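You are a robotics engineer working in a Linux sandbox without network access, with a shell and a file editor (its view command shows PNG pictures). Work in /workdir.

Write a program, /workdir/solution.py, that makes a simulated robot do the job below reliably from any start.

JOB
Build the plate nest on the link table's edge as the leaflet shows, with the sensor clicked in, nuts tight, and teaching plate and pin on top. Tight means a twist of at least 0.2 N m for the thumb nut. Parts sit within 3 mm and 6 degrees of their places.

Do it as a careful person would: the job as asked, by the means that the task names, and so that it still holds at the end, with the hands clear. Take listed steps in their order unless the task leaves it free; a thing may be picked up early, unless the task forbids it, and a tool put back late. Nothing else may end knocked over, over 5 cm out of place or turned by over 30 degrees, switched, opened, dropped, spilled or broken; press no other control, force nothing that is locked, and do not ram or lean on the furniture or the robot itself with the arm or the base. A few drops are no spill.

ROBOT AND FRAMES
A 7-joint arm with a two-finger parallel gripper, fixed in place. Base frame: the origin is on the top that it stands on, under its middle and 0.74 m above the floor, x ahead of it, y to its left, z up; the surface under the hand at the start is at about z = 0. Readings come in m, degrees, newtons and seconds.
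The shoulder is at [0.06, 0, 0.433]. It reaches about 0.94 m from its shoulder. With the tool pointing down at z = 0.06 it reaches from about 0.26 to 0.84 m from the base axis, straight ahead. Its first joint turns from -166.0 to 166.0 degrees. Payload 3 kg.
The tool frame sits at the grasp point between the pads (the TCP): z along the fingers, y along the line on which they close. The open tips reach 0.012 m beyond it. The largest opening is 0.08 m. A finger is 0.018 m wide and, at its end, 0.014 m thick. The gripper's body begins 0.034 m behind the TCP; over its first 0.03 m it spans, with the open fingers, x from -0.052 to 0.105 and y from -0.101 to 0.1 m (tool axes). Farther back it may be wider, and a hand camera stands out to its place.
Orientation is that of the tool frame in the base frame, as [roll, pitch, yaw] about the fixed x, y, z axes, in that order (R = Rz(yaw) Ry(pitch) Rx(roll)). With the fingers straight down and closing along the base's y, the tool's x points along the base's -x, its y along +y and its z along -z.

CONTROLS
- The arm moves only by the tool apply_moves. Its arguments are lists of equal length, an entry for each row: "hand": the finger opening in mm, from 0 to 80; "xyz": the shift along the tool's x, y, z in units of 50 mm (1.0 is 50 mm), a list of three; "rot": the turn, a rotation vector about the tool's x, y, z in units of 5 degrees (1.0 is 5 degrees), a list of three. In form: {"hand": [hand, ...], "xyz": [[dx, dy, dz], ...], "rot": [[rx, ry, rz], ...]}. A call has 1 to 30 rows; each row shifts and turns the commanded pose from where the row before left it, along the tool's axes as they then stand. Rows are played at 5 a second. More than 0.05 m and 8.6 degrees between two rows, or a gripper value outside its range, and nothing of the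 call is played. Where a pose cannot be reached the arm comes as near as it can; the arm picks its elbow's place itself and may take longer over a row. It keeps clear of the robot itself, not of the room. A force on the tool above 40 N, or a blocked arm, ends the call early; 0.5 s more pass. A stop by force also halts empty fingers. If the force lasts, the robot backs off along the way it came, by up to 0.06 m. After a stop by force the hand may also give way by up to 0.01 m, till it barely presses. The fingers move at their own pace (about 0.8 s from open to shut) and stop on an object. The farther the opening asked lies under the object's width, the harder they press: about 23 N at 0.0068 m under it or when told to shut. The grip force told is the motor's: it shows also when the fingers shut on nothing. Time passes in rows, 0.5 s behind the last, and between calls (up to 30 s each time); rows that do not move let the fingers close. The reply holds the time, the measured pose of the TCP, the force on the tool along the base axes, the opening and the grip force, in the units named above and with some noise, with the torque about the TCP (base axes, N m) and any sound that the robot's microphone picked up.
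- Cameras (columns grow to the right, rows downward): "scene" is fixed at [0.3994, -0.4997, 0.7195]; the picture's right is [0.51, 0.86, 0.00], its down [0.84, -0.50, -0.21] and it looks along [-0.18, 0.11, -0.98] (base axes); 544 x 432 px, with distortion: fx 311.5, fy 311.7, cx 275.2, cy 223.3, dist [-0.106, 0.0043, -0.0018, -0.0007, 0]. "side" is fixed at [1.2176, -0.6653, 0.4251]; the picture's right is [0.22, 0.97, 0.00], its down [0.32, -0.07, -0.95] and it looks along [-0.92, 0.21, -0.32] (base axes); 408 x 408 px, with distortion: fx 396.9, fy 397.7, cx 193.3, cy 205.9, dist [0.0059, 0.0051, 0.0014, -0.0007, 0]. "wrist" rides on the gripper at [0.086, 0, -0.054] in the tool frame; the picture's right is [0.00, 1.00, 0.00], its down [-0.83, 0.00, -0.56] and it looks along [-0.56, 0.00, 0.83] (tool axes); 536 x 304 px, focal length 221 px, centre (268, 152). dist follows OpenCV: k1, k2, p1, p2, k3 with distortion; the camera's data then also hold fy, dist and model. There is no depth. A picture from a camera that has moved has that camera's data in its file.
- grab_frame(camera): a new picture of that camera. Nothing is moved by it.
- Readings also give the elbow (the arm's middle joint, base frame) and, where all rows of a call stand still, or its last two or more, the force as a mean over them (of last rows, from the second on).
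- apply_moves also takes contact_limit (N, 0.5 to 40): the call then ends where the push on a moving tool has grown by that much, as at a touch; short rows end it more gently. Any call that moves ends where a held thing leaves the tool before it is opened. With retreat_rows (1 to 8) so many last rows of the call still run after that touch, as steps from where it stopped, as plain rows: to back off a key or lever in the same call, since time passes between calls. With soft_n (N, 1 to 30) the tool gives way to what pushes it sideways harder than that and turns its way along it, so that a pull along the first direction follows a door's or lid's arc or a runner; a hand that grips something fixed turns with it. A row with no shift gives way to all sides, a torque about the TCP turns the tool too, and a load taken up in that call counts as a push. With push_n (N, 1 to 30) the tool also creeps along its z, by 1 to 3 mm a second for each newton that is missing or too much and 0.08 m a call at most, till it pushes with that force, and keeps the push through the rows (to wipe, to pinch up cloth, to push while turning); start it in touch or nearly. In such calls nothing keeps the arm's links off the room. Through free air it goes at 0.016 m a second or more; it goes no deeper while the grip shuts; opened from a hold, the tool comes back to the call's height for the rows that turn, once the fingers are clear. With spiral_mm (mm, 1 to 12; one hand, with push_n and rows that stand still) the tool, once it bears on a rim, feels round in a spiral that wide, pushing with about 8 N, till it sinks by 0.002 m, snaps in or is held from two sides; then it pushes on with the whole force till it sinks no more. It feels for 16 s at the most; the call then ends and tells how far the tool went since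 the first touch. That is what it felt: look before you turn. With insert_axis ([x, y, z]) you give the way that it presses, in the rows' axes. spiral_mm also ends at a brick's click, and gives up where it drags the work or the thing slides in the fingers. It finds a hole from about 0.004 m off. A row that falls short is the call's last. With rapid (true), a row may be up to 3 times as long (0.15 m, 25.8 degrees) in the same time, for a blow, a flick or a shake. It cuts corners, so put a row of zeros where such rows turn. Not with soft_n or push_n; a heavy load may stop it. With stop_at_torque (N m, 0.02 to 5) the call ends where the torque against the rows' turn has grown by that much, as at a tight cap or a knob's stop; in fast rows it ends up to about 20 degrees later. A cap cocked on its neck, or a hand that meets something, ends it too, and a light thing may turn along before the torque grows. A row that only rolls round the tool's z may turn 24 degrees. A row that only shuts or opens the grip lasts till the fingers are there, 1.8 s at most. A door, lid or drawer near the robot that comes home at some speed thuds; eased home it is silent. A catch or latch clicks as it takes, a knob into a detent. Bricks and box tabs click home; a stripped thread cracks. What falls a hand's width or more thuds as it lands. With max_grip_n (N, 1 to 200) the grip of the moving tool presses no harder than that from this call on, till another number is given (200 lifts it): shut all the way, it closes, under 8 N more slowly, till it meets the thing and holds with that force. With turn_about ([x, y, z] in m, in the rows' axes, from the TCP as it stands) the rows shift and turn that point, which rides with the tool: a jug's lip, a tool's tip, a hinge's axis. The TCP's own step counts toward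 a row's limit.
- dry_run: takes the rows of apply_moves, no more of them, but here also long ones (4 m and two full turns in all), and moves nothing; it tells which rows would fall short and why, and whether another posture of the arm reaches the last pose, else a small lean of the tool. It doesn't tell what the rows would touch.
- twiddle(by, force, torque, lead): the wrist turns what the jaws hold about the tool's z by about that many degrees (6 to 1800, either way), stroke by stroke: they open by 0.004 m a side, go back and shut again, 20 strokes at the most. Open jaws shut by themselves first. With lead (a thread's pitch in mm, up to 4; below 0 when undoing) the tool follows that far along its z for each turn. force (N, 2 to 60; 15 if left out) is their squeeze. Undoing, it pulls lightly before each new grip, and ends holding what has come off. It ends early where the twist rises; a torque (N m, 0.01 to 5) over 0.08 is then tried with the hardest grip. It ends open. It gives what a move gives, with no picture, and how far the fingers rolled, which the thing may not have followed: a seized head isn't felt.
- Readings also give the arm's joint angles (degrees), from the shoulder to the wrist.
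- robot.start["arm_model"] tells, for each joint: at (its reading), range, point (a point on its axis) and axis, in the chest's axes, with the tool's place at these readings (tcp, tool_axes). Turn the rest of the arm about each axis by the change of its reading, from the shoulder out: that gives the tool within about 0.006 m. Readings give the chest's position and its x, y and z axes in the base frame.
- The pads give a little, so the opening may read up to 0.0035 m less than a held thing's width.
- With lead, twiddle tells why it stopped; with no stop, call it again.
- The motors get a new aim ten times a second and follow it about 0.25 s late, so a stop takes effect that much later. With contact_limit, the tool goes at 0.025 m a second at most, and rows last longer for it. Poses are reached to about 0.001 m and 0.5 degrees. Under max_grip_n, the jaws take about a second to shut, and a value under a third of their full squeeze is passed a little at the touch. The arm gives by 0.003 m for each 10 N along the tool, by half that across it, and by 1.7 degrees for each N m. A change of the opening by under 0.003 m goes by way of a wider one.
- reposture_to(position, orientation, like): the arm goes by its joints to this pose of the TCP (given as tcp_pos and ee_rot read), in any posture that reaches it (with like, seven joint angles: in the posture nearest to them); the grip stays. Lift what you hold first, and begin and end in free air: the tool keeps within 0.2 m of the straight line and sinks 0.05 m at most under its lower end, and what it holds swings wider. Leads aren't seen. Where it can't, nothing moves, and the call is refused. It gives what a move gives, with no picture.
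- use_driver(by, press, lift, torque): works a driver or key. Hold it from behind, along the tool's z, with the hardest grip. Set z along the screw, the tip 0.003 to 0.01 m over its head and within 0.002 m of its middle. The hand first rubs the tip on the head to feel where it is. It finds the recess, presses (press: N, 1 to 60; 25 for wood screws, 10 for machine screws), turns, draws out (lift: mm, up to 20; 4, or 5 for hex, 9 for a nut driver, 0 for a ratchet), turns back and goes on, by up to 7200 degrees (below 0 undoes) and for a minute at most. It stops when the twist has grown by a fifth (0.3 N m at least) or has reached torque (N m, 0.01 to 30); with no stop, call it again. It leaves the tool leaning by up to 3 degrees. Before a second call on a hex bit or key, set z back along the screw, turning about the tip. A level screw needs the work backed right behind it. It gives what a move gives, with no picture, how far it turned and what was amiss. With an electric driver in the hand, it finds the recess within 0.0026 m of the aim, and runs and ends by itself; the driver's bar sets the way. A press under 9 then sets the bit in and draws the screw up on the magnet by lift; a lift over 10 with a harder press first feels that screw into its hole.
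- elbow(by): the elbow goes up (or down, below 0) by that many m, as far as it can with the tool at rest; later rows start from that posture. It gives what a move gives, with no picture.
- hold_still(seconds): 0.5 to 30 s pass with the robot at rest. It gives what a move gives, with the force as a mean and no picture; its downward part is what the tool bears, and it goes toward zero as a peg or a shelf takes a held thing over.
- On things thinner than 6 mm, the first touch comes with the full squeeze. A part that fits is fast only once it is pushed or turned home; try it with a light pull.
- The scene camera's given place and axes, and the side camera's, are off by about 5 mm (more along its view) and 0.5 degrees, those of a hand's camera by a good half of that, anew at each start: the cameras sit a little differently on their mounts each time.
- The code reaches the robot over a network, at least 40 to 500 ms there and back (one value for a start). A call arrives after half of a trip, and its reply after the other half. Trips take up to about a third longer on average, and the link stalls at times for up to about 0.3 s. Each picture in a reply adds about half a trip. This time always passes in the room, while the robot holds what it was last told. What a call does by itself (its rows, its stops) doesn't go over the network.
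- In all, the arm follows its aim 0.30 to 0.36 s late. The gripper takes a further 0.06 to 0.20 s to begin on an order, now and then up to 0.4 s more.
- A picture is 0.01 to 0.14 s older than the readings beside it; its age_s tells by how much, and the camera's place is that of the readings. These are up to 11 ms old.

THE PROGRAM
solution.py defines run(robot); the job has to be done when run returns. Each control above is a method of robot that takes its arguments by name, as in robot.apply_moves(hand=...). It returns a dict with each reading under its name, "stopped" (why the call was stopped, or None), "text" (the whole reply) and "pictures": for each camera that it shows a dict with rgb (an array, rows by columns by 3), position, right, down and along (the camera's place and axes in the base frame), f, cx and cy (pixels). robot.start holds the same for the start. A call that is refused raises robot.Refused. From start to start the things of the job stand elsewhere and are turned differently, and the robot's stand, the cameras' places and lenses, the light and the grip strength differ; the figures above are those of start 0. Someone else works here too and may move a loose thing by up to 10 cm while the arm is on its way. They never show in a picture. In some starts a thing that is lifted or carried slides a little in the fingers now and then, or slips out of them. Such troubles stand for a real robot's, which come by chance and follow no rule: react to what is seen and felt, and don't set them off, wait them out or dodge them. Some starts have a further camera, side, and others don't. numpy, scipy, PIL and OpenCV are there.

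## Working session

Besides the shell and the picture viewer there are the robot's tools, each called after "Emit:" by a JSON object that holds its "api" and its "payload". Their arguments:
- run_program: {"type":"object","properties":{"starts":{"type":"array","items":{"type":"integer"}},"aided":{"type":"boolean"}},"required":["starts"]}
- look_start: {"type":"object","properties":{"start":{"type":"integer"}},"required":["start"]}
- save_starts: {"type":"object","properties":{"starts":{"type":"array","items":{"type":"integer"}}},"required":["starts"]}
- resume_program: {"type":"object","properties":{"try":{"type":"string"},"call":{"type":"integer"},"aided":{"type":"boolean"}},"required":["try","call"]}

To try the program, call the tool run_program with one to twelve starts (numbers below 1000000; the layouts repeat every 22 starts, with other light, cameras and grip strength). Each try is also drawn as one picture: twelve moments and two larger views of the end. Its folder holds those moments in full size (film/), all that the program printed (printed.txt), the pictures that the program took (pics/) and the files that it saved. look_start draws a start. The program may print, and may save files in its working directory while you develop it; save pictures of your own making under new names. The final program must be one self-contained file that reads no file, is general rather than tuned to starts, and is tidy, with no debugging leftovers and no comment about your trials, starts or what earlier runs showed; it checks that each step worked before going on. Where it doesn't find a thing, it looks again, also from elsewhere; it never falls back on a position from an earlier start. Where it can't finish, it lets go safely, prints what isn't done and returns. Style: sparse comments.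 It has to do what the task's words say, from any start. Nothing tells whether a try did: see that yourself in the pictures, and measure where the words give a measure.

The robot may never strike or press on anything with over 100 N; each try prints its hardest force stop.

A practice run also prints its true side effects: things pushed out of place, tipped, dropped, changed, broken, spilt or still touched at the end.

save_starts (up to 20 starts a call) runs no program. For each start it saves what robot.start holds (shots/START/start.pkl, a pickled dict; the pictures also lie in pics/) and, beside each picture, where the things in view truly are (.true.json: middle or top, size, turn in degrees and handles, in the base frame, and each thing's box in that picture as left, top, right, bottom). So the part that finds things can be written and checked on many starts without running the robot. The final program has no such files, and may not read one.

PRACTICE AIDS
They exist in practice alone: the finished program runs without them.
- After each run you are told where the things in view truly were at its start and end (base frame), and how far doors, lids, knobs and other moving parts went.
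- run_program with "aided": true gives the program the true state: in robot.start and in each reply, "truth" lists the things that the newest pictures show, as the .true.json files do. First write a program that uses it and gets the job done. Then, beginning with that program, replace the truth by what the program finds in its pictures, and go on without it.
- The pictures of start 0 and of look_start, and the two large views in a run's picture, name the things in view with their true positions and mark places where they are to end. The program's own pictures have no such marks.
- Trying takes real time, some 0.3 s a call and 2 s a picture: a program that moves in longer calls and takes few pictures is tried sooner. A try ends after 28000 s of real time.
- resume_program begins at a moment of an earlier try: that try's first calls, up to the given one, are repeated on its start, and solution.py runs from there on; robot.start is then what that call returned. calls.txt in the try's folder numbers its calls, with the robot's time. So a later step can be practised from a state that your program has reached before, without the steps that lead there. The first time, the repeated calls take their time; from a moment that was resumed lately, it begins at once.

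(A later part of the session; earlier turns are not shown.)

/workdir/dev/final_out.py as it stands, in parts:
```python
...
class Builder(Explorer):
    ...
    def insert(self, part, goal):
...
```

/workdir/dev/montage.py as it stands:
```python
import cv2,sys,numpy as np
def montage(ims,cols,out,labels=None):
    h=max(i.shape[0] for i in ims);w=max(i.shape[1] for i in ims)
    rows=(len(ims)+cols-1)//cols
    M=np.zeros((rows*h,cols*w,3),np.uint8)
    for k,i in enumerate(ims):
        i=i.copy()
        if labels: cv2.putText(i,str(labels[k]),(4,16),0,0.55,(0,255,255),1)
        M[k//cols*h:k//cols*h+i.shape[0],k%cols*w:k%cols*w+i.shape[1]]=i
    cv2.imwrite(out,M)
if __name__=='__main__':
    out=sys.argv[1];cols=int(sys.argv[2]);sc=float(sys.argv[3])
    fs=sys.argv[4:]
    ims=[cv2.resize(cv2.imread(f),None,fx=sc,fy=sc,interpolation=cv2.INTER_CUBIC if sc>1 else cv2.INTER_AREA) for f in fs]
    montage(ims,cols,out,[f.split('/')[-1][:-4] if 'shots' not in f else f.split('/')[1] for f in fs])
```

View /workdir/runs/028_start134/film.png

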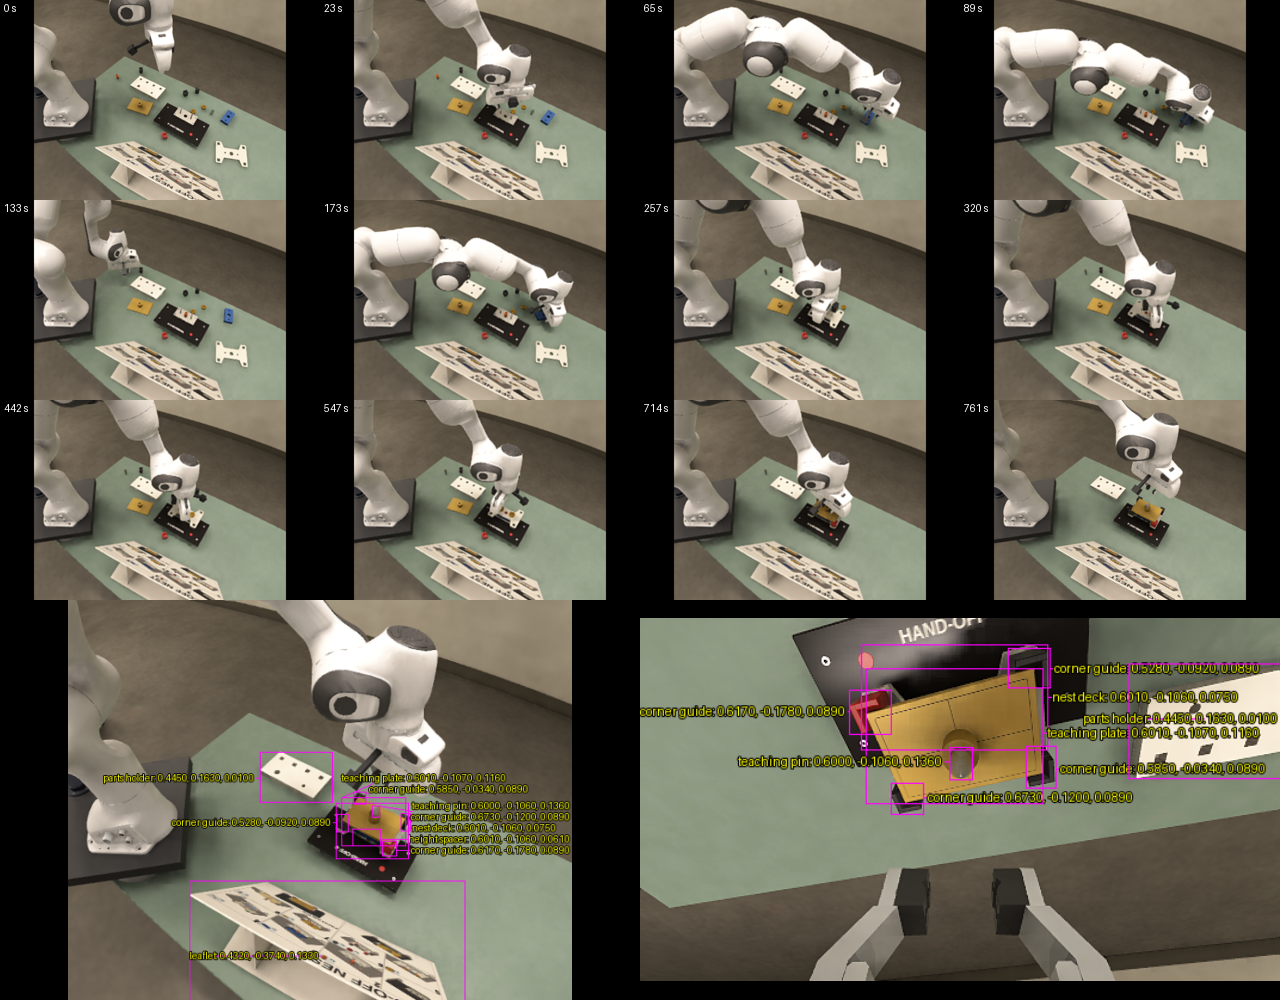

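```bash
cd /workdir && cat src/i_build.py
```

```text
# ---------------------------------------------------------------- building

PITCH, TIGHT = 1 * MM / (2 * np.pi), 0.3


def loose(part):
    """The further leeway of a part that leans on something."""
    return leeway_of(0, 0, 2, 3, 3, 0) * (part.slant(part.pose) > 0.5 * DEG)


class Builder(Explorer):
    def __init__(self, robot):
        super().__init__(robot)
        self.named = {part.name: part for part in self.scene.parts}
        self.tight = set()

    def seat(self, part):
        """The thing that a part goes onto, and the part's place in that thing's frame."""
        rank = [other for other in self.scene.parts if other.kind == part.kind].index(part)
        if part.kind == 'guide':
            i, j = CORNERS[rank]
            socket = shift(i * GUIDE_X * MM, j * GUIDE_Y * MM, -2 * MM)
            return self.named['deck'], socket @ turn(z=np.arctan2(j, i) - 45 * DEG)
        if part.kind == 'nut':
            height = DECK_Z if part in self.tight else THREAD_Z
            return self.scene.link, shift(SIDES[rank] * STUD_X * MM, 0, height * MM)
        if part.kind == 'plate':
            return self.named['deck'], shift(z=31.2 * MM)
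        if part.kind == 'pin':
            return self.named['plate'], shift(z=10.8 * MM)
        return self.scene.link, shift(z={'sensor': LINK_Z, 'spacer': BRACKET_Z, 'deck': DECK_Z - 10}[part.kind] * MM)

    def goal(self, part):
        base, local = self.seat(part)
        return (base.pose if base.seated or base is self.scene.link else self.goal(base)) @ local

    def planner(self, part, *absent):
        return Planner(self.scene, self.arm.model, part, self.scene.known(part, *absent))

    def planner_in_turn(self, part, tidied=False):
        """A planner that sees the parts before this one in their places; unless tidied, also where they lie now."""
        earlier = [other for other in self.scene.parts[:self.scene.parts.index(part)] if not other.seated]
        things = self.scene.known(part, *earlier * tidied) + [other.at(self.goal(other)) for other in earlier]
        return Planner(self.scene, self.arm.model, part, things)

    def forget(self, part):
        self.last_seen[part], part.pose, part.seated = part.centre, None, False

    def lose(self, part, reason):
        self.forget(part)
        raise Trouble(f'the {part} {reason}')

    def find(self, part):
        """Looks for a part, first in its seat if it was last seen near there."""
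        last, goal = self.last_seen.get(part), self.goal(part)
        if last is not None and part is self.undone()[0] and np.linalg.norm((last - goal[:3, 3])[:2]) < 0.04:
            part.pose = goal
            fit = self.look_closer(part) and self.seat_fit(part, leeway_of(3, 3, 3, 4, 4, 4))
            note('in seat?', fit)
            there = bool(fit) and fit.edge > 0.36 and fit.present
            part.seated = there and part.kind != 'sensor' and self.home(part, fit)
            part.pose = goal if part.seated else fit.pose if there else None
        found = self.survey([part], self.scene.link.centre if last is None else last, 0.12, fallen=True)
        self.last_seen.pop(part, None)
        return found

    def neighbours(self, part):
        """The loose parts close to a part, the nearest first."""
        apart = {t: distance(t.pose, part.pose) for t in self.scene.known(part) if t in self.scene.parts}
        return sorted((t for t in apart if apart[t] < 0.15 and not t.seated), key=apart.get)

    def look_again(self, part):
        """Corrects the places of a part and its loose neighbours by a new picture; tells how far the part was off."""
        earlier = [] if part.standing(part.pose) else self.scene.nearest(self.views, part.centre)[:2]
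        self.views = []
        views, before = [self.look()], part.pose

        def nearby(thing):
            moves = disc(8 * MM, 2 * MM)
            return search(thing, [thing.pose], moves, 2 * MM, views, self.scene.known(thing), LYING + loose(thing))

        for thing in self.neighbours(part):
            if views[0].shows(apply(thing.pose, thing.spots), self.scene.known(thing)).mean() > 0.8:
                fit = nearby(thing)
                thing.pose = fit.pose if fit.present and fit.edge > 0.35 else thing.pose
                if fit.edge < 0.12 and fit.colour < 0.2:
                    note('GONE', thing, fit)
                    self.forget(thing)
        others, leeway = self.scene.known(part), LYING + loose(part)
        fits = [nearby(part), polish(part, before, views, others, leeway)]
        if max(fit.edge for fit in fits) < 0.27:
            elsewhere = self.scene.fits(part, views, False)
            fits += [fit for fit in elsewhere if fit.edge > 0.35 and self.scene.room_for(part, fit.pose)]
        fit = max(fits, key=lambda fit: (fit.present, fit.score))
        if earlier:
            joints = [polish(part, pose, earlier + views, others, leeway, spread=3) for pose in (before, fit.pose)]
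            joint = max(joints, key=lambda joint: joint.score)
            if judge(part, joint.pose, views, others)[0] > 0.7 * fit.edge:
                fit, self.views = joint, earlier + views
        note('hover', part, fit, len(self.views), ((fit.pose - before)[:3, 3] / MM).round(1))
        if not fit.present:
            self.scene.letdowns.append((part.kind, part.centre))
            self.lose(part, 'is not where it was')
        part.pose = fit.pose
        return part.pose @ inverse(before)

    def holding(self):
        return self.arm.gap > self.held.width - 6

    def check_hold(self):
        if not self.holding():
            raise Trouble(f'the {self.held} has left the fingers')

    def close_in(self, part, grasp, cost):
        """Gets the fingers round a part, provided that the grasp still has a finite cost after a close look."""
        arm = self.arm
        self.travel(grasp.tool @ grasp.approach[0], grasp.opening, grasp.like)
        planned, grasp.tool = grasp.tool, self.look_again(part) @ grasp.tool
        if distance(planned, grasp.tool) > 5 * MM or angle_between(planned, grasp.tool) > 20 * DEG \
                or cost(self.planner(part), grasp) == np.inf:
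            raise Replan
        free = arm.play([grasp.tool @ grasp.approach[1], grasp.tool, grasp.tool], grasp.opening, contact_limit=6)
        if not free and distance(arm.pose, grasp.tool) > 2.5 * MM:
            self.scene.bumps.append(grasp.tool)
            self.lose(part, 'could not be got at')
        self.look()
        others = self.scene.known(part)
        fit = polish(part, part.pose, self.views, others, leeway_of(2, 2, 0.6, 0.01, 0.01, 3) + loose(part))
        note('at', part, fit, ((fit.pose - part.pose)[:3, 3] / MM).round(1), 'arm', ((inverse(grasp.tool) @ arm.pose)[:3, 3] / MM).round(1))
        best = best_way_round(part, fit, self.views, others, LYING + loose(part), 0.06)
        if not best.present:
            self.lose(part, 'is not between the fingers')
        part.pose = best.pose
        if best is not fit:
            note('other way', best)
            raise Trouble(f'the {part} lies another way round')

    def grab(self, part, grasp, cost):
        arm = self.arm
        self.close_in(part, grasp, cost)
        if not arm.play([arm.aim] * 2, 0) or abs(arm.gap - grasp.width + 0.5) > 3.5:
            note('gap', arm.gap)
            arm.grip(max(grasp.opening, arm.gap + 3))
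            self.scene.bumps.append(grasp.tool)
            self.lose(part, 'was missed')
        note('gap', round(arm.gap, 1), arm.reading['finger_force'])
        seen, middle = shift(y=grasp.offset) @ inverse(arm.pose) @ part.pose, apply(grasp.grip, part.shape.centre)
        swing = about(middle, turn(y=rotvec(seen @ inverse(grasp.grip))[1]))
        part.grip = shift(*(apply(seen, part.shape.centre) - middle) * (1, 0, 1)) @ swing @ grasp.grip
        self.held, self.views, part.seated, part.width = part, [], False, grasp.width

    def take(self, part, grasp):
        self.grab(part, grasp, Planner.taking)
        start = raised(self.arm.aim, 2 * MM)
        out = shift(*grasp.exit) @ start
        self.move([start, out, raised(out, 0.05)], step=0.02, contact_limit=15)
        self.check_hold()

    def check_grip(self, view):
        """Finds how the held part sits in the fingers; it may have slid down or swung."""
        part, tool, others = self.held, self.arm.pose, self.scene.known(self.held)
        self.check_hold()
        firm, steps = leeway_of(1, 1, 0.5, 1, 1, 1.5), np.arange(-12, 13, 2) * MM
        swings = [tool @ turn(y=angle * DEG) @ part.grip for angle in range(-24, 25, 4)]
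        sags = grid([0], [0], np.arange(-15, -1, 1.5) * MM)
        fits = [(0.0, polish(part, part.pose, [view], others, firm)),
                (0.06, search(part, [part.pose], sags, 1.5 * MM, [view], others, firm)),
                (0.17, search(part, swings, grid(steps, [0], steps) @ tool[:3, :3].T, 2 * MM, [view], others,
                              leeway_of(3, 0.7, 3, 1, 5, 1.5), tool[:3, :3]))]
        fit = fits[np.argmax([fit.edge - handicap for handicap, fit in fits])][1]
        note('grip', 'SLID' * (fit is not fits[0][1]), *[f'e{f.edge:.2f} {twist_of(inverse(tool) @ f.pose, part.grip, part)}' for _, f in fits])
        part.pose, part.grip = fit.pose, inverse(tool) @ fit.pose

    def let_go(self, part):
        arm = self.arm
        self.held, self.views = None, []
        self.scene.give_berth(wide=True)
        part.pose = arm.pose @ part.grip
        self.move([arm.aim], part.width + 8)
        self.move([raised(arm.aim, 2 * MM), backed(raised(arm.aim, 2 * MM), 0.055)], step=0.02)

    def set_down(self, part, goal):
        self.travel(raised(goal @ inverse(part.grip), 0.03))
        self.check_grip(self.look())
        tool, early = goal @ inverse(part.grip), 3 * MM + 0.1 * part.shape.radius
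        self.move([raised(tool, 0.02), raised(tool, early + 3 * MM)], contact_limit=5)
        self.arm.play([raised(tool, -3 * MM)], step=1.5 * MM, contact_limit=2.5)
        note('down', ((self.arm.pose - tool)[:3, 3] / MM).round(1))
        self.check_hold()
        if self.arm.pose[2, 3] > tool[2, 3] + early:
            raise Trouble(f'the {part} did not come down on the table')
        self.let_go(part)
        part.pose = goal
        if part.slant(goal) > 2 * DEG:
            self.forget(part)
        elif not upright(goal):
            self.look_closer(part)

    def line_up(self, part, goal):
        """Brings the held part just over its seat, by one picture of both; gives the tool's pose when it is in."""
        base, entry = self.seat(part)[0], ENTRY[part.kind] * MM
        self.travel(raised(goal @ inverse(part.grip), entry + 0.02))
        for _ in range(3):
            view, expected = self.look(), goal @ inverse(part.grip)
            self.check_grip(view)
            seen = polish(base, base.pose, [view], self.scene.known(base), leeway_of(1.2, 1.2, 1, 0.2, 0.2, 1))
            tool = seen.pose @ inverse(base.pose) @ goal @ inverse(part.grip)
            note('base', base, seen, ((seen.pose - base.pose)[:3, 3] / MM).round(1))
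            if distance(tool, expected) < 2.5 * MM and angle_between(tool, expected) < 3 * DEG:
                break
            if self.planner(part).leaving(part, goal, entry) == np.inf:
                raise Trouble(f'the {part} sits awry in the fingers')
            self.move([raised(tool, entry + 0.012)] * 3, contact_limit=6)
        self.move([raised(tool, entry + 6 * MM), raised(tool, entry + 2.5 * MM)], step=6 * MM)
        return tool

    def insert(self, part, goal):
        arm, tool = self.arm, self.line_up(part, goal)
        arm.sounds = []
        for _ in range(4):
            before = arm.pose[2, 3]
            arm.press(7 if part.kind == 'nut' else 11, spiral_mm=4)
            short = arm.pose[2, 3] - tool[2, 3]
            note('press', ((arm.pose - tool)[:3, 3] / MM).round(1), arm.sounds)
            self.check_hold()
            if short < 2.2 * MM or before - arm.pose[2, 3] < 1.5 * MM:
                break
        if short > 3 * MM and not (part.kind == 'sensor' and 'snap' in arm.sounds[-1:]):
            raise Trouble(f'the {part} does not go in')
        if part.kind == 'sensor' and not self.clicked():
            raise Trouble('the sensor does not click in')
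        self.let_go(part)
        part.pose = self.goal(part)
        self.check_seat(part)

    def clicked(self):
        """Whether the sensor was heard to snap in, or else holds against a light pull."""
        arm = self.arm
        if 'snap' not in arm.sounds[-1:]:
            arm.press(22)
            arm.play([raised(arm.aim, 1.5 * MM)] * 3)
        if 'snap' in arm.sounds[-1:]:
            return True
        holds = not arm.play([raised(arm.aim, 5 * MM)], step=0.5 * MM, contact_limit=2.5)
        arm.press(11)
        return holds or 'snap' in arm.sounds[-1:]

    def seat_fit(self, part, leeway):
        """How the part sits in its seat, or on the way down to it."""
        others, goal = self.scene.known(part), self.goal(part)
        moves = grid([0], [0], np.arange(3, ENTRY[part.kind] + 5, 1.5) * MM)
        down = polish(part, goal, self.views, others, leeway_of(0.7, 0.7, 1, 1.5, 1.5, 2))
        proud = search(part, [goal], moves, 1.5 * MM, self.views, others, leeway)
        note('seat', part, down, ((down.pose - goal)[:3, 3] / MM).round(1), round(angle_between(down.pose, goal) / DEG, 1), f'proud e{proud.edge:.2f}', ((proud.pose - goal)[:3, 3] / MM).round(1))
        return best_way_round(part, proud if down.edge < 0.65 * proud.edge else down, self.views, others, leeway,
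                              0.1 if part.kind == 'nut' else 0.05)

    def home(self, part, fit):
        goal = self.goal(part)
        off = (fit.pose - goal)[:3, 3]
        plain = fit.edge > (0.14 if part.colour == 'steel' else 0.24)
        return plain and max(np.hypot(*off[:2]), off[2]) < 2.5 * MM and angle_between(fit.pose, goal) < 4.5 * DEG

    def check_seat(self, part, afresh=False):
        """Looks whether the part is in its place; in doubt, also from other sides."""
        part.pose = self.goal(part)
        overhead = unit(self.lens.camera(self.arm.pose)[:3, 3] - part.centre)[2] > 0.55
        for attempt in range(3):
            if (overhead and not afresh and not attempt) or not self.look_closer(part):
                self.look()
            fit = self.seat_fit(part, leeway_of(1, 1, 3, 2, 2, 2))
            part.seated = self.home(part, fit)
            if part.seated:
                return
        if fit.edge < 0.3:
            self.lose(part, 'is not in its place')
        part.pose = fit.pose
        raise Trouble(f'the {part} is not right down in its place')

    def tighten(self, nut):
        """Spins a nut down its stud in strokes, slowly for the last turn, then step by step up to the torque."""
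        arm, link = self.arm, self.scene.link
        seat = link.pose @ shift(*self.seat(nut)[1][:2, 3], DECK_Z * MM)
        yaw, stroke = self.planner(nut).stroke(seat)
        if stroke < 40 * DEG:
            raise Hopeless('there is no room to turn the nuts')
        left = max(nut.pose[2, 3] - seat[2, 3], 0)

        def tool(angle):
            return tool_pose(seat[:3, 3] + (NUT_GRIP + max(left, 0)) * UP, yaw - angle)

        self.travel(raised(tool(0), 0.035), NUT_OPEN + 4)
        self.move([tool(0)] * 2, contact_limit=6)
        angle, stalls = 0.0, 0
        while left > -4 * MM and stalls < 30:
            if angle > stroke - 5 * DEG:
                self.move([arm.aim], NUT_OPEN)
                self.move([tool(angle)])
                arm.roll(-angle, 0, 23 * DEG)
                angle = 0.0
            if arm.opening:
                self.move([arm.aim], 0)
                if abs(arm.gap - HOLDS['nut'].width) > 4:
                    self.move([arm.aim], NUT_OPEN)
                    self.lose(nut, 'is not on its stud')
            before = arm.aim
            if stalls:
                step = 4 * DEG
                arm.roll(step, 0, 2.5 * DEG)
            else:
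                fast = left > 1 * MM
                step = min(stroke - angle, (left - 0.9 * MM) / PITCH if fast else 140 * DEG)
                if not arm.roll(step, PITCH * step, (23 if fast else 5) * DEG, stop_at_torque=0.12):
                    step, stalls = (rotvec(inverse(before) @ arm.aim)[2] + 0.3) % (2 * np.pi) - 0.3, -3
            angle, left, torque = angle + step, left - PITCH * step, arm.reading['wrist_torque'][2]
            note('turn', round(step / DEG), f'left {left / MM:.1f}', torque, ((arm.pose - tool(angle))[:3, 3] / MM).round(1), arm.reading['ft_force'], arm.reading.get('heard', ''))
            nut.pose = raised(seat, max(left, 0))
            if torque >= TIGHT or (stalls > 14 and torque > 0.24):
                break
            stalls = stalls + 1 if stalls < 0 or torque > 0.09 else 0
        self.move([arm.aim], NUT_OPEN + 4)
        self.move([raised(arm.aim, 0.05)], step=0.02)
        self.views = []
        self.tight.add(nut)
        try:
            self.check_seat(nut)
            if torque < 0.24:
                raise Trouble(f'the {nut} does not get tight')
        except Trouble:
            self.tight.remove(nut)
            nut.seated = nut.pose is not None
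            raise

    def reach_for(self, part, tool):
        """Shuts the fingers short of a pose by the part, and corrects that pose by a close look."""
        self.travel(backed(tool, HOVER), 30)
        corrected = self.look_again(part) @ tool
        if distance(corrected, tool) > 4 * MM:
            raise Replan
        self.move([self.arm.aim], 0)
        return corrected

    def leave(self, part, moved):
        """Takes the fingertips away from a part that they have moved."""
        part.pose, self.views = shift(*moved[:2, 3]) @ part.pose, []
        self.forget(part)
        clear = shift(*-2 * MM * unit(moved[:3, 3])) @ raised(self.arm.aim, 5 * MM)
        self.move([clear, backed(clear, HOVER)], step=0.02)

    def slide(self, part, tool, way):
        """Draws a part along the table under a fingertip."""
        arm, tool = self.arm, self.reach_for(part, tool)
        self.move([raised(tool, 0.02), raised(tool, 6 * MM)], contact_limit=5)
        arm.play([raised(tool, -4 * MM)], step=1.5 * MM, contact_limit=3)
        arm.press(8, way * min(1, 0.1 / np.linalg.norm(way)))
        note('slid', ((arm.pose - tool)[:3, 3] / MM).round(1), (way / MM).round())
        self.leave(part, arm.pose - tool)

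    def nip(self, part, grasp, way):
        """Draws a part along the table in a light pinch."""
        arm = self.arm
        self.close_in(part, grasp, Planner.reaching)
        drop = min(3 * MM - apply(part.pose, part.shape.corners)[:, 2].min(), 0)
        if arm.play([arm.aim] * 4, 0, max_grip_n=7) and arm.gap > 3:
            there = shift(*way) @ raised(arm.aim, 0.5 * MM)
            arm.play([there, raised(there, drop)], step=0.01, contact_limit=8)
        note('nipped', arm.gap, ((arm.pose - grasp.tool)[:3, 3] / MM).round(1), (way / MM).round())
        arm.grip(min(arm.gap + 12, grasp.opening), max_grip_n=200)
        self.leave(part, arm.pose - grasp.tool)

    def push(self, part, tool, way):
        arm, tool = self.arm, self.reach_for(part, tool)
        if arm.play([backed(tool, 0.03), backed(tool, 0.01), tool], contact_limit=5):
            arm.play([shift(*way) @ tool], step=5 * MM, contact_limit=8)
        note('pushed', ((arm.pose - tool)[:3, 3] / MM).round(1), (way / MM).round())
        self.leave(part, arm.pose - tool)

    def drag(self, part, grasp, moves):
        """Draws a part along the table by a corner."""
        self.grab(part, grasp, Planner.reaching)
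        start = raised(self.arm.aim, 0.5 * MM)
        self.arm.play([move @ start for move in moves[::-2][::-1]])
        note('dragged', self.arm.gap, self.arm.reading['ft_force'])
        self.let_go(part)
        self.look_again(part)

    def bring_out(self, part, direct=np.inf):
        """Moves a part to where it will be handy, if that is safer than the direct way; tells whether it did."""
        now, later, seat, stuck = self.planner(part), self.planner_in_turn(part), self.goal(part), direct == np.inf
        plan = now.to_stopover(part.pose, np.eye(4), later, seat, min(direct - 2.5, 14))
        sides = [rest for rest in part.rests if abs(rest[2, 2]) < 0.5]
        if stuck and sides and not plan.grasp and not upright(part.pose):
            side = max(sides, key=lambda rest: rest[2, :3] @ part.pose[2, :3])
            plan = now.to_stopover(part.pose, side, later, seat, 14)
        drag = now.drag(part.pose, later, seat) if min(direct, plan.cost) > 9 else None
        note('OUT', part, round(plan.cost, 1), plan.grasp and (plan.grasp.tows, plan.grasp.family[2:], plan.grasp.offset), drag and ('drag', drag[0].family, twist_of(drag[1][-1] @ part.pose, part.pose, part)))
        if drag:
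            self.drag(part, *drag)
        elif plan.grasp:
            self.take(part, plan.grasp)
            self.set_down(part, plan.goal)
        return bool(drag or plan.grasp)

    def nudge(self, part):
        """Shifts a part that cannot be lifted from where it is; tells whether it did."""
        now, later = self.planner(part), self.planner_in_turn(part)
        slide = functools.partial(now.slide, seat=self.goal(part))
        for act, plan in ((self.slide, slide), (self.nip, now.nip), (self.push, now.push)):
            steps = plan(part.pose, later)
            note('NUDGE', part, act.__name__, steps and (round(lean(getattr(steps[0], 'tool', steps[0]))), (steps[1] / MM).round()))
            if steps:
                act(part, *steps)
                return True
        return False

    def make_room(self, part):
        """Moves a loose neighbour that keeps the hand from a part; tells whether it did."""
        blocking = (other for other in self.neighbours(part)[:3] if self.planner(part, other).takes(part.pose))
        return any(self.bring_out(other) for other in blocking)

    def clear_way(self):
        """Parts that would be hard to take in their turn are moved out before the nest stands in the way."""
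        for part in self.scene.parts[2:]:
            if part.pose is not None and not part.seated:
                direct = self.planner_in_turn(part, tidied=True).to_seat(part.pose, self.goal(part)).cost
                if direct > 6.5 and not self.bring_out(part, direct) and direct == np.inf:
                    if self.make_room(part):
                        self.bring_out(part)
                    else:
                        self.nudge(part)

    def advance(self, part):
        """One step towards having the part in its place."""
        if part.seated:
            return self.tighten(part)
        if part.pose is None:
            if not self.find(part):
                raise Hopeless(f'the {part} is nowhere to be seen')
            return None
        plan = self.planner(part).to_seat(part.pose, self.goal(part))
        note('PLAN', part, round(plan.cost, 1), plan.grasp and (plan.grasp.family[2:], plan.grasp.offset))
        if plan.cost > 7 and self.bring_out(part, plan.cost):
            return None
        if plan.grasp:
            self.take(part, plan.grasp)
            return self.insert(part, plan.goal)
        if self.make_room(part):
            return None
        if self.scene.wide:
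            return self.scene.give_berth(wide=False)
        if self.nudge(part):
            return None
        self.scene.letdowns.append((part.kind, part.centre))
        return self.lose(part, 'cannot be reached')

    def back_off(self):
        """Gets the hand, and what it still holds, into free space."""
        arm, part = self.arm, self.held
        if part:
            part.pose = arm.pose @ part.grip
            if not self.holding():
                self.held, self.views = None, []
                self.forget(part)
        for _ in range(4):
            if self.room().margin(arm.pose, arm.gap, self.held) > 13 * MM:
                break
            arm.play([raised(arm.aim, 0.025) if self.held else backed(arm.aim, 0.025)], step=0.0125)

    def put_away(self):
        """Sets the held part down in the open."""
        part = self.held
        planner = self.planner(part)
        for rest in part.rests:
            for stop, _ in planner.stopovers(self.arm.pose[:3, 3], rest):
                cost, goal = planner.best_leaving(part, stop, 0)
                if cost < 7:
                    return self.set_down(part, goal)
        raise Hopeless(f'there is no place to set the {part} down')

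    def deliver(self, again):
        """For a part still in hand after a trouble: to its seat once more if it is due, else onto the table."""
        part = self.held
        self.check_grip(self.look())
        cost, goal = self.planner(part).best_leaving(part, self.goal(part), ENTRY[part.kind] * MM)
        if again and part is self.undone()[0] and part.width == HOLDS[part.kind].width and cost < 9:
            self.insert(part, goal)
        else:
            self.put_away()
            if part.kind == 'plate' and part is self.undone()[0]:
                self.review_guides()

    def review_guides(self):
        for guide in self.scene.parts:
            if guide.kind == 'guide':
                self.views = []
                self.check_seat(guide, afresh=True)

    def undone(self):
        return [part for part in self.scene.parts if not part.seated or (part.kind == 'nut' and part not in self.tight)]

    def build(self):
        self.explore()
        self.work(False)

    def work(self, cleared):
        tries = collections.Counter()
        while self.undone():
            part = self.undone()[0]
            tries[part] += 1
            self.patience = PATIENCE if tries[part] == 1 else self.patience
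            if tries[part] > 30:
                raise Hopeless(f'the {part} could not be fitted')
            checkpoint(self)
            try:
                if self.held:
                    self.deliver(tries[part] % 3)
                elif set(self.last_seen) - {part}:
                    self.find(next(lost for lost in self.last_seen if lost is not part))
                elif not cleared:
                    self.clear_way()
                    cleared = True
                else:
                    self.advance(part)
            except Replan:
                continue
            except Trouble as trouble:
                print(f'Trying again: {trouble}.')
                note('TROUBLE', trouble)
                self.back_off()

    def withdraw(self):
        """Sets down what the hand still holds, in the open or else straight below, and gets the hand clear."""
        arm, self.patience = self.arm, PATIENCE
        self.back_off()
        try:
            if self.held:
                self.put_away()
        except (Hopeless, Trouble, self.robot.Refused):
            if self.held and self.holding():
                arm.play([raised(arm.aim, -arm.aim[2, 3])], contact_limit=3)
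                arm.grip(arm.gap + 8)
            self.held = None
        self.back_off()
        arm.play([raised(arm.aim, 0.06)], step=0.02)


def run(robot):
    builder = Builder(robot)
    try:
        builder.build()
    except (Hopeless, Trouble, robot.Refused) as reason:
        print(f'Stopping: {reason}.')
    builder.withdraw()
    undone = builder.undone()
    print('Not done: ' + ', '.join(map(str, undone)) if undone else 'The plate nest is built.')
```

```bash
cd /workdir && ls runs/027_start117 && for s in 117 120; do echo == $s; grep -n -B6 -A6 "TROUBLE" runs/027_start$s/notes.txt | cut -c1-230; done; cat dev/rec.py; cat dev/calls.py; cat dev/show.py; ls runs/028_start134/pics | wc -l; ls runs/028_start134/pics | head -30; awk '{print $4}' runs/028_start134/calls.txt | sort | uniq -c
```

```text
calls.txt
film
film.png
log.pkl
notes.txt
pics
printed.txt
solution.py
state106.pkl
state161.pkl
state17.pkl
state176.pkl
state231.pkl
state247.pkl
state263.pkl
state279.pkl
state297.pkl
state313.pkl
state32.pkl
state48.pkl
state56.pkl
state61.pkl
state76.pkl
state91.pkl
== 117
35-[48] seat sensor e0.58 c0.89 px171 at [565.4 -70.9  44.8] up1.00 [-0.2 -0.3 -0.1] 0.2 proud e0.27 [-0.2 -0.3  2.5]
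36-[48] PLAN spacer 0.7 ((0, 0, 0), 0.0)
37-[51] hover spacer e0.76 c0.98 px615 at [791.3 -63.6  -0. ] up1.00 1 [-0.2 -1.2 -0. ]
38-[53] at spacer e0.67 c0.99 px1381 at [791.6 -63.9  -0.9] up1.00 [ 0.4 -0.3 -0.9] arm [0.3 0.8 0.5]
39-[54] gap 43.6 33.9
40-[56] STOP apply_moves stopped in row 2: the held thing left the tool; the commanded pose is now the measured one
41:[56] TROUBLE the arm was stopped on its way
42-[59] spacer e0.76 c0.96 px403 at [791.8 -62.8  -0. ] up1.00
43-[61] spacer e0.73 c0.96 px773 at [791.9 -63.    0. ] up1.00
44-[61] PLAN spacer 0.7 ((0, 0, 0), 0.0)
45-[64] hover spacer e0.80 c0.98 px614 at [792.1 -63.4  -0. ] up1.00 1 [ 0.2 -0.4 -0. ]
46-[66] at spacer e0.74 c0.99 px1369 at [ 7.924e+02 -6.350e+01 -7.000e-01] up1.00 [ 0.3 -0.1 -0.7] arm [ 1.6  2.  -0.2]
47-[67] gap 43.8 33.8
== 120
49-[81] grip  e0.75 [-0.0, 0.3, -0.1, 0.2, -0.2, -0.1] e0.75 [-0.0, 0.3, -0.1, 0.1, -0.2, -0.1] e0.75 [-0.0, 0.3, -0.1, 0.2, -0.2, -0.0]
50-[81] base link table e0.84 c0.86 px317 at [459.2 247.9  -0.6] up1.00 [-0.5  0.3 -0.6]
51-[83] STOP apply_moves stopped in row 4: it sank and bears again, or is held from two sides; the commanded pose is now the measured one
52-[83] press [0.7 1.6 3.6] []
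53-[84] STOP apply_moves stopped in row 4: it sank and bears again, or is held from two sides; the commanded pose is now the measured one
54-[84] press [1.2 0.3 3.1] []
55:[84] TROUBLE the deck does not go in
56-[87] grip SLID e0.25 [0.3, -0.4, 1.0, -0.3, -0.7, 0.4] e0.76 [0.6, 0.0, 2.8, -0.1, -0.0, -0.4] e0.75 [0.7, -0.0, 2.8, -0.1, -0.0, -0.4]
57-[89] grip  e0.76 [0.0, -0.0, -0.1, 0.0, -0.0, 0.0] e0.76 [0.0, -0.0, -0.0, 0.0, 0.0, 0.0] e0.75 [0.0, -0.0, -0.1, 0.0, -0.0, 0.0]
58-[89] base link table e0.77 c0.86 px309 at [459.3 247.8  -0.6] up1.00 [-0.4  0.2 -0.5]
59-[91] STOP apply_moves stopped in row 4: it sank and bears again, or is held from two sides; the commanded pose is now the measured one
60-[91] press [ 0.  -0.   0.4] []
61-[94] seat deck e0.84 c0.28 px1222 at [459.1 247.7  69.7] up1.00 [-0.6  0.2 -0.1] 0.4 proud e0.78 [-0.6  0.2  0.3]
--
165-[320] seat plate e0.67 c0.97 px951 at [458.8 247.9 101. ] up1.00 [-0.9  0.5  0.1] 0.6 proud e0.34 [-0.5  1.   2.5]
166-[320] PLAN pin 0.6 ((0, 0, 0), 0.0)
167-[324] hover pin e0.32 c0.47 px133 at [567.9 162.4   0. ] up1.00 1 [-0.6  0.6 -0. ]
168-[326] at pin e0.49 c0.55 px391 at [5.68e+02 1.62e+02 1.00e-01] up1.00 [ 0.  -0.4  0.1] arm [ 0.5  0.2 -0.7]
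169-[327] gap 15.0 20.6
170-[328] STOP apply_moves stopped in row 5: the held thing left the tool; the commanded pose is now the measured one
171:[328] TROUBLE the arm was stopped on its way
172-[331] pin e0.15 c0.56 px85 at [568.2 158.1   0. ] up1.00
173-[333] pin e0.31 c0.79 px126 at [522.2 308.2   7.9] up0.00
174-[335] pin e0.41 c0.63 px288 at [566.3 160.8  -0. ] up1.00
175-[335] PLAN pin 0.6 ((0, 0, 0), 0.0)
176-[338] hover pin e0.39 c0.61 px134 at [565.  161.8  -0. ] up1.00 1 [-1.4  1.  -0. ]
177-[340] at pin e0.49 c0.57 px394 at [5.651e+02 1.614e+02 1.000e-01] up1.00 [ 0.2 -0.4  0.1] arm [ 0.2 -0.1 -0.2]
import pickle,time,traceback,glob,os
LOG=open('notes.txt','w');LOUD=False
T0=[time.time(),None]
def note(*a):
    r=T0[1]
    print(f'[{len(r.log)}]' if r else '',*a,flush=True,file=LOG)
    if LOUD: print(f'[{len(r.log)}]' if r else '',*a,flush=True)
def twist_of(a,b,part):
    return ((apply(a,part.shape.centre)-apply(b,part.shape.centre))/MM).round(1).tolist()+(rotvec(a@inverse(b))/DEG).round(1).tolist()
def checkpoint(b):
    s=b.scene
    pickle.dump(dict(things={t.name:(t.pose,t.grip,t.seated) for t in [s.link,s.leaflet,s.holder]+s.parts},table=s.table,lens=b.lens.__dict__,
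      held=b.held and b.held.name,tight=[t.name for t in b.tight],last={t.name:p for t,p in b.last_seen.items()},opening=b.arm.opening,width=b.held and b.held.width),open(f'state{len(T0[1].log)}.pkl','wb'))
class Recorder:
    def __init__(s,robot): s.robot,s.start,s.Refused,s.log=robot,robot.start,robot.Refused,[]
    def __getattr__(s,name):
        def call(**kw):
            t=time.process_time()
            try: r=getattr(s.robot,name)(**kw)
            except s.Refused as e:
                s.log.append((name,kw,str(e),t));note('REFUSED',name,str(e)[:200]);raise
            s.log.append((name,kw,r,t))
            if r.get('stopped'): note('STOP',name,str(r['stopped'])[:140])
            return r
        return call
_run=run
def run(robot):
    r=Recorder(robot);T0[1]=r
    try: _run(r)
    except Exception: traceback.print_exc(file=__import__('sys').stdout)
    finally:
        pickle.dump(dict(start=r.start,log=r.log),open('log.pkl','wb'));print('cpu',round(time.process_time()),'real',round(time.time()-T0[0]),'calls',len(r.log))
from data import *
import sys
np.set_printoptions(suppress=True,linewidth=200)
L=pickle.load(open(f'/workdir/runs/{sys.argv[1]}/log.pkl','rb'))['log']
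for a in sys.argv[2:]:
  lo,hi=(a.split('-')*2)[:2]
  for i in range(int(lo),int(hi)+1):
    n,kw,r,t=L[i-1]
    if n=='grab_frame' or isinstance(r,str): print(i,n,r if isinstance(r,str) else '');continue
    T=reading_pose(r)
    print(i,n[:6],len(kw.get('hand',[])),{k:v for k,v in kw.items() if k not in('hand','xyz','rot','position','orientation','like','insert_axis')},f"t{r['time']:.1f}",(T[:3,3]/MM).round(1),'z',T[:3,2].round(2),'F',r['ft_force'],'T',r['wrist_torque'],'gap',round(r['finger_gap']/MM,1),r.get('heard',''),(r['stopped'] or '')[:60])
from data import *
from montage import montage
import sys
run=sys.argv[2];L,P=logged(run);P={i:p for i,p,t,g in P}
calls=[c for a in sys.argv[3:] for lo,hi in [(a.split('-')*2)[:2]] for c in range(int(lo),int(hi)+1) if c in P]
montage([np.ascontiguousarray(P[c]['rgb'][...,::-1]) for c in calls],int(sys.argv[1]),'view/m.png',[str(c) for c in calls])
148
000_scene.json
000_scene.png
000_side.json
000_side.png
000_wrist.json
000_wrist.png
002_wrist.json
002_wrist.png
005_wrist.json
005_wrist.png
007_wrist.json
007_wrist.png
011_wrist.json
011_wrist.png
014_wrist.json
014_wrist.png
016_wrist.json
016_wrist.png
019_wrist.json
019_wrist.png
024_wrist.json
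024_wrist.png
027_wrist.json
027_wrist.png
036_wrist.json
036_wrist.png
042_wrist.json
042_wrist.png
046_wrist.json
046_wrist.png
    247 apply_moves
     71 grab_frame
     52 reposture_to
```

```bash
cd /workdir && for s in 112 113 114 115 116 117 118 119 120 121 122; do echo -n "$s: "; awk '/ turn /{l=$0} /seat (first|second) nut/{if(l!=""){print l; l=""}}' runs/027_start$s/notes.txt | sed -E 's/.*left ([-0-9.]+) ([-0-9.]+).*/left \1 torque \2;/' | tr '\n' ' '; grep -c snap runs/027_start$s/notes.txt; grep -i -c crack runs/027_start$s/notes.txt; done
```

```text
112: left -0.0 torque 0.39; left 0.0 torque 0.36; 1
0
113: left -0.0 torque 0.35; left -0.0 torque 0.34; 1
0
114: left -0.1 torque 0.32; left -0.0 torque 0.42; 1
0
115: left -0.0 torque 0.34; left 0.0 torque 0.31; 1
0
116: left -0.7 torque 0.32; left 0.0 torque 0.34; 1
0
117: left -0.1 torque 0.33; left -0.0 torque 0.34; 1
0
118: left -0.0 torque 0.32; left -0.4 torque 0.35; 1
0
119: left 0.0 torque 0.42; left 0.0 torque 0.39; 1
0
120: left -0.1 torque 0.38; left -0.0 torque 0.31; 1
0
121: left 0.0 torque 0.34; left 0.0 torque 0.32; 1
0
122: left -0.3 torque 0.32; left -0.0 torque 0.36; 1
0
```

```bash
cd /workdir && cat dev/montage.py && python3 - <<'E'
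import sys,glob,cv2,numpy as np
sys.path.insert(0,'dev')
from montage import montage
ims=[];lab=[]
for d in sorted(glob.glob('runs/028_start*')):
    p=sorted(glob.glob(d+'/pics/*wrist.png'))
    if not p: print(d,'none');continue
    ims.append(cv2.imread(p[-1]));lab.append(d[-3:])
montage(ims,3,'view/ends028.png',lab)
p=sorted(glob.glob('runs/028_start134/pics/*wrist.png'));print([x.split('/')[-1][:3] for x in p])
montage([cv2.imread(x) for x in p[9:24]],3,'view/s134.png',[x.split('/')[-1][:3] for x in p[9:24]])
E
sed -n 15,90p runs/028_start134/calls.txt | tr '\n' ';'; cat runs/028_start134/printed.txt
```

```text
import cv2,sys,numpy as np
def montage(ims,cols,out,labels=None):
    h=max(i.shape[0] for i in ims);w=max(i.shape[1] for i in ims)
    rows=(len(ims)+cols-1)//cols
    M=np.zeros((rows*h,cols*w,3),np.uint8)
    for k,i in enumerate(ims):
        i=i.copy()
        if labels: cv2.putText(i,str(labels[k]),(4,16),0,0.55,(0,255,255),1)
        M[k//cols*h:k//cols*h+i.shape[0],k%cols*w:k%cols*w+i.shape[1]]=i
    cv2.imwrite(out,M)
if __name__=='__main__':
    out=sys.argv[1];cols=int(sys.argv[2]);sc=float(sys.argv[3])
    fs=sys.argv[4:]
    ims=[cv2.resize(cv2.imread(f),None,fx=sc,fy=sc,interpolation=cv2.INTER_CUBIC if sc>1 else cv2.INTER_AREA) for f in fs]
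    montage(ims,cols,out,[f.split('/')[-1][:-4] if 'shots' not in f else f.split('/')[1] for f in fs])
['000', '002', '005', '007', '011', '014', '016', '019', '024', '027', '036', '042', '046', '048', '056', '060', '062', '069', '071', '075', '080', '082', '091', '102', '104', '111', '120', '123', '131', '133', '137', '139', '145', '151', '154', '156', '162', '168', '171', '174', '179', '185', '246', '249', '251', '257', '262', '321', '325', '327', '332', '338', '341', '343', '349', '355', '358', '360', '364', '370', '373', '375', '379', '384', '389', '391', '396', '402', '406', '408', '413', '419']
15 23.4 s grab_frame;16 34.0 s apply_moves;17 36.1 s reposture_to;18 38.1 s reposture_to;19 38.2 s grab_frame;20 41.9 s apply_moves;21 42.0 s grab_frame;22 43.5 s apply_moves;23 46.7 s apply_moves;24 47.9 s apply_moves;25 49.8 s reposture_to;26 51.7 s reposture_to;27 53.3 s apply_moves;28 53.4 s grab_frame;29 55.1 s apply_moves;30 57.7 s apply_moves;31 59.0 s apply_moves;32 60.6 s apply_moves;33 60.7 s grab_frame;34 62.6 s apply_moves;35 65.4 s reposture_to;36 65.5 s grab_frame;37 69.2 s apply_moves;38 69.3 s grab_frame;39 70.4 s apply_moves;40 72.2 s apply_moves;41 73.4 s apply_moves;42 75.1 s apply_moves;43 77.5 s reposture_to;44 77.6 s grab_frame;45 80.2 s apply_moves;46 83.0 s reposture_to;47 83.1 s grab_frame;48 86.8 s apply_moves;49 86.9 s grab_frame;50 89.1 s apply_moves;51 93.0 s apply_moves;52 94.3 s apply_moves;53 95.9 s reposture_to;54 96.0 s grab_frame;55 98.1 s reposture_to;56 98.2 s grab_frame;57 103.4 s reposture_to;58 105.0 s apply_moves;59 105.1 s grab_frame;60 108.8 s apply_moves;61 111.5 s reposture_to;62 112.9 s apply_moves;63 113.0 s grab_frame;64 116.7 s apply_moves;65 116.8 s grab_frame;66 118.3 s apply_moves;67 121.5 s apply_moves;68 122.5 s apply_moves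;69 124.3 s reposture_to;70 126.2 s reposture_to;71 127.8 s apply_moves;72 127.9 s grab_frame;73 129.7 s apply_moves;74 131.9 s apply_moves;75 133.3 s apply_moves;76 134.8 s apply_moves;77 136.8 s apply_moves;78 139.1 s reposture_to;79 141.3 s reposture_to;80 142.7 s apply_moves;81 142.8 s grab_frame;82 146.4 s apply_moves;83 146.5 s grab_frame;84 148.4 s apply_moves;85 151.6 s apply_moves;86 152.8 s apply_moves;87 155.5 s reposture_to;88 157.1 s apply_moves;89 157.1 s grab_frame;90 158.8 s apply_moves;Trying again: the spacer was missed.
Trying again: the arm was stopped on its way.
Trying again: the arm was stopped on its way.
The plate nest is built.
```

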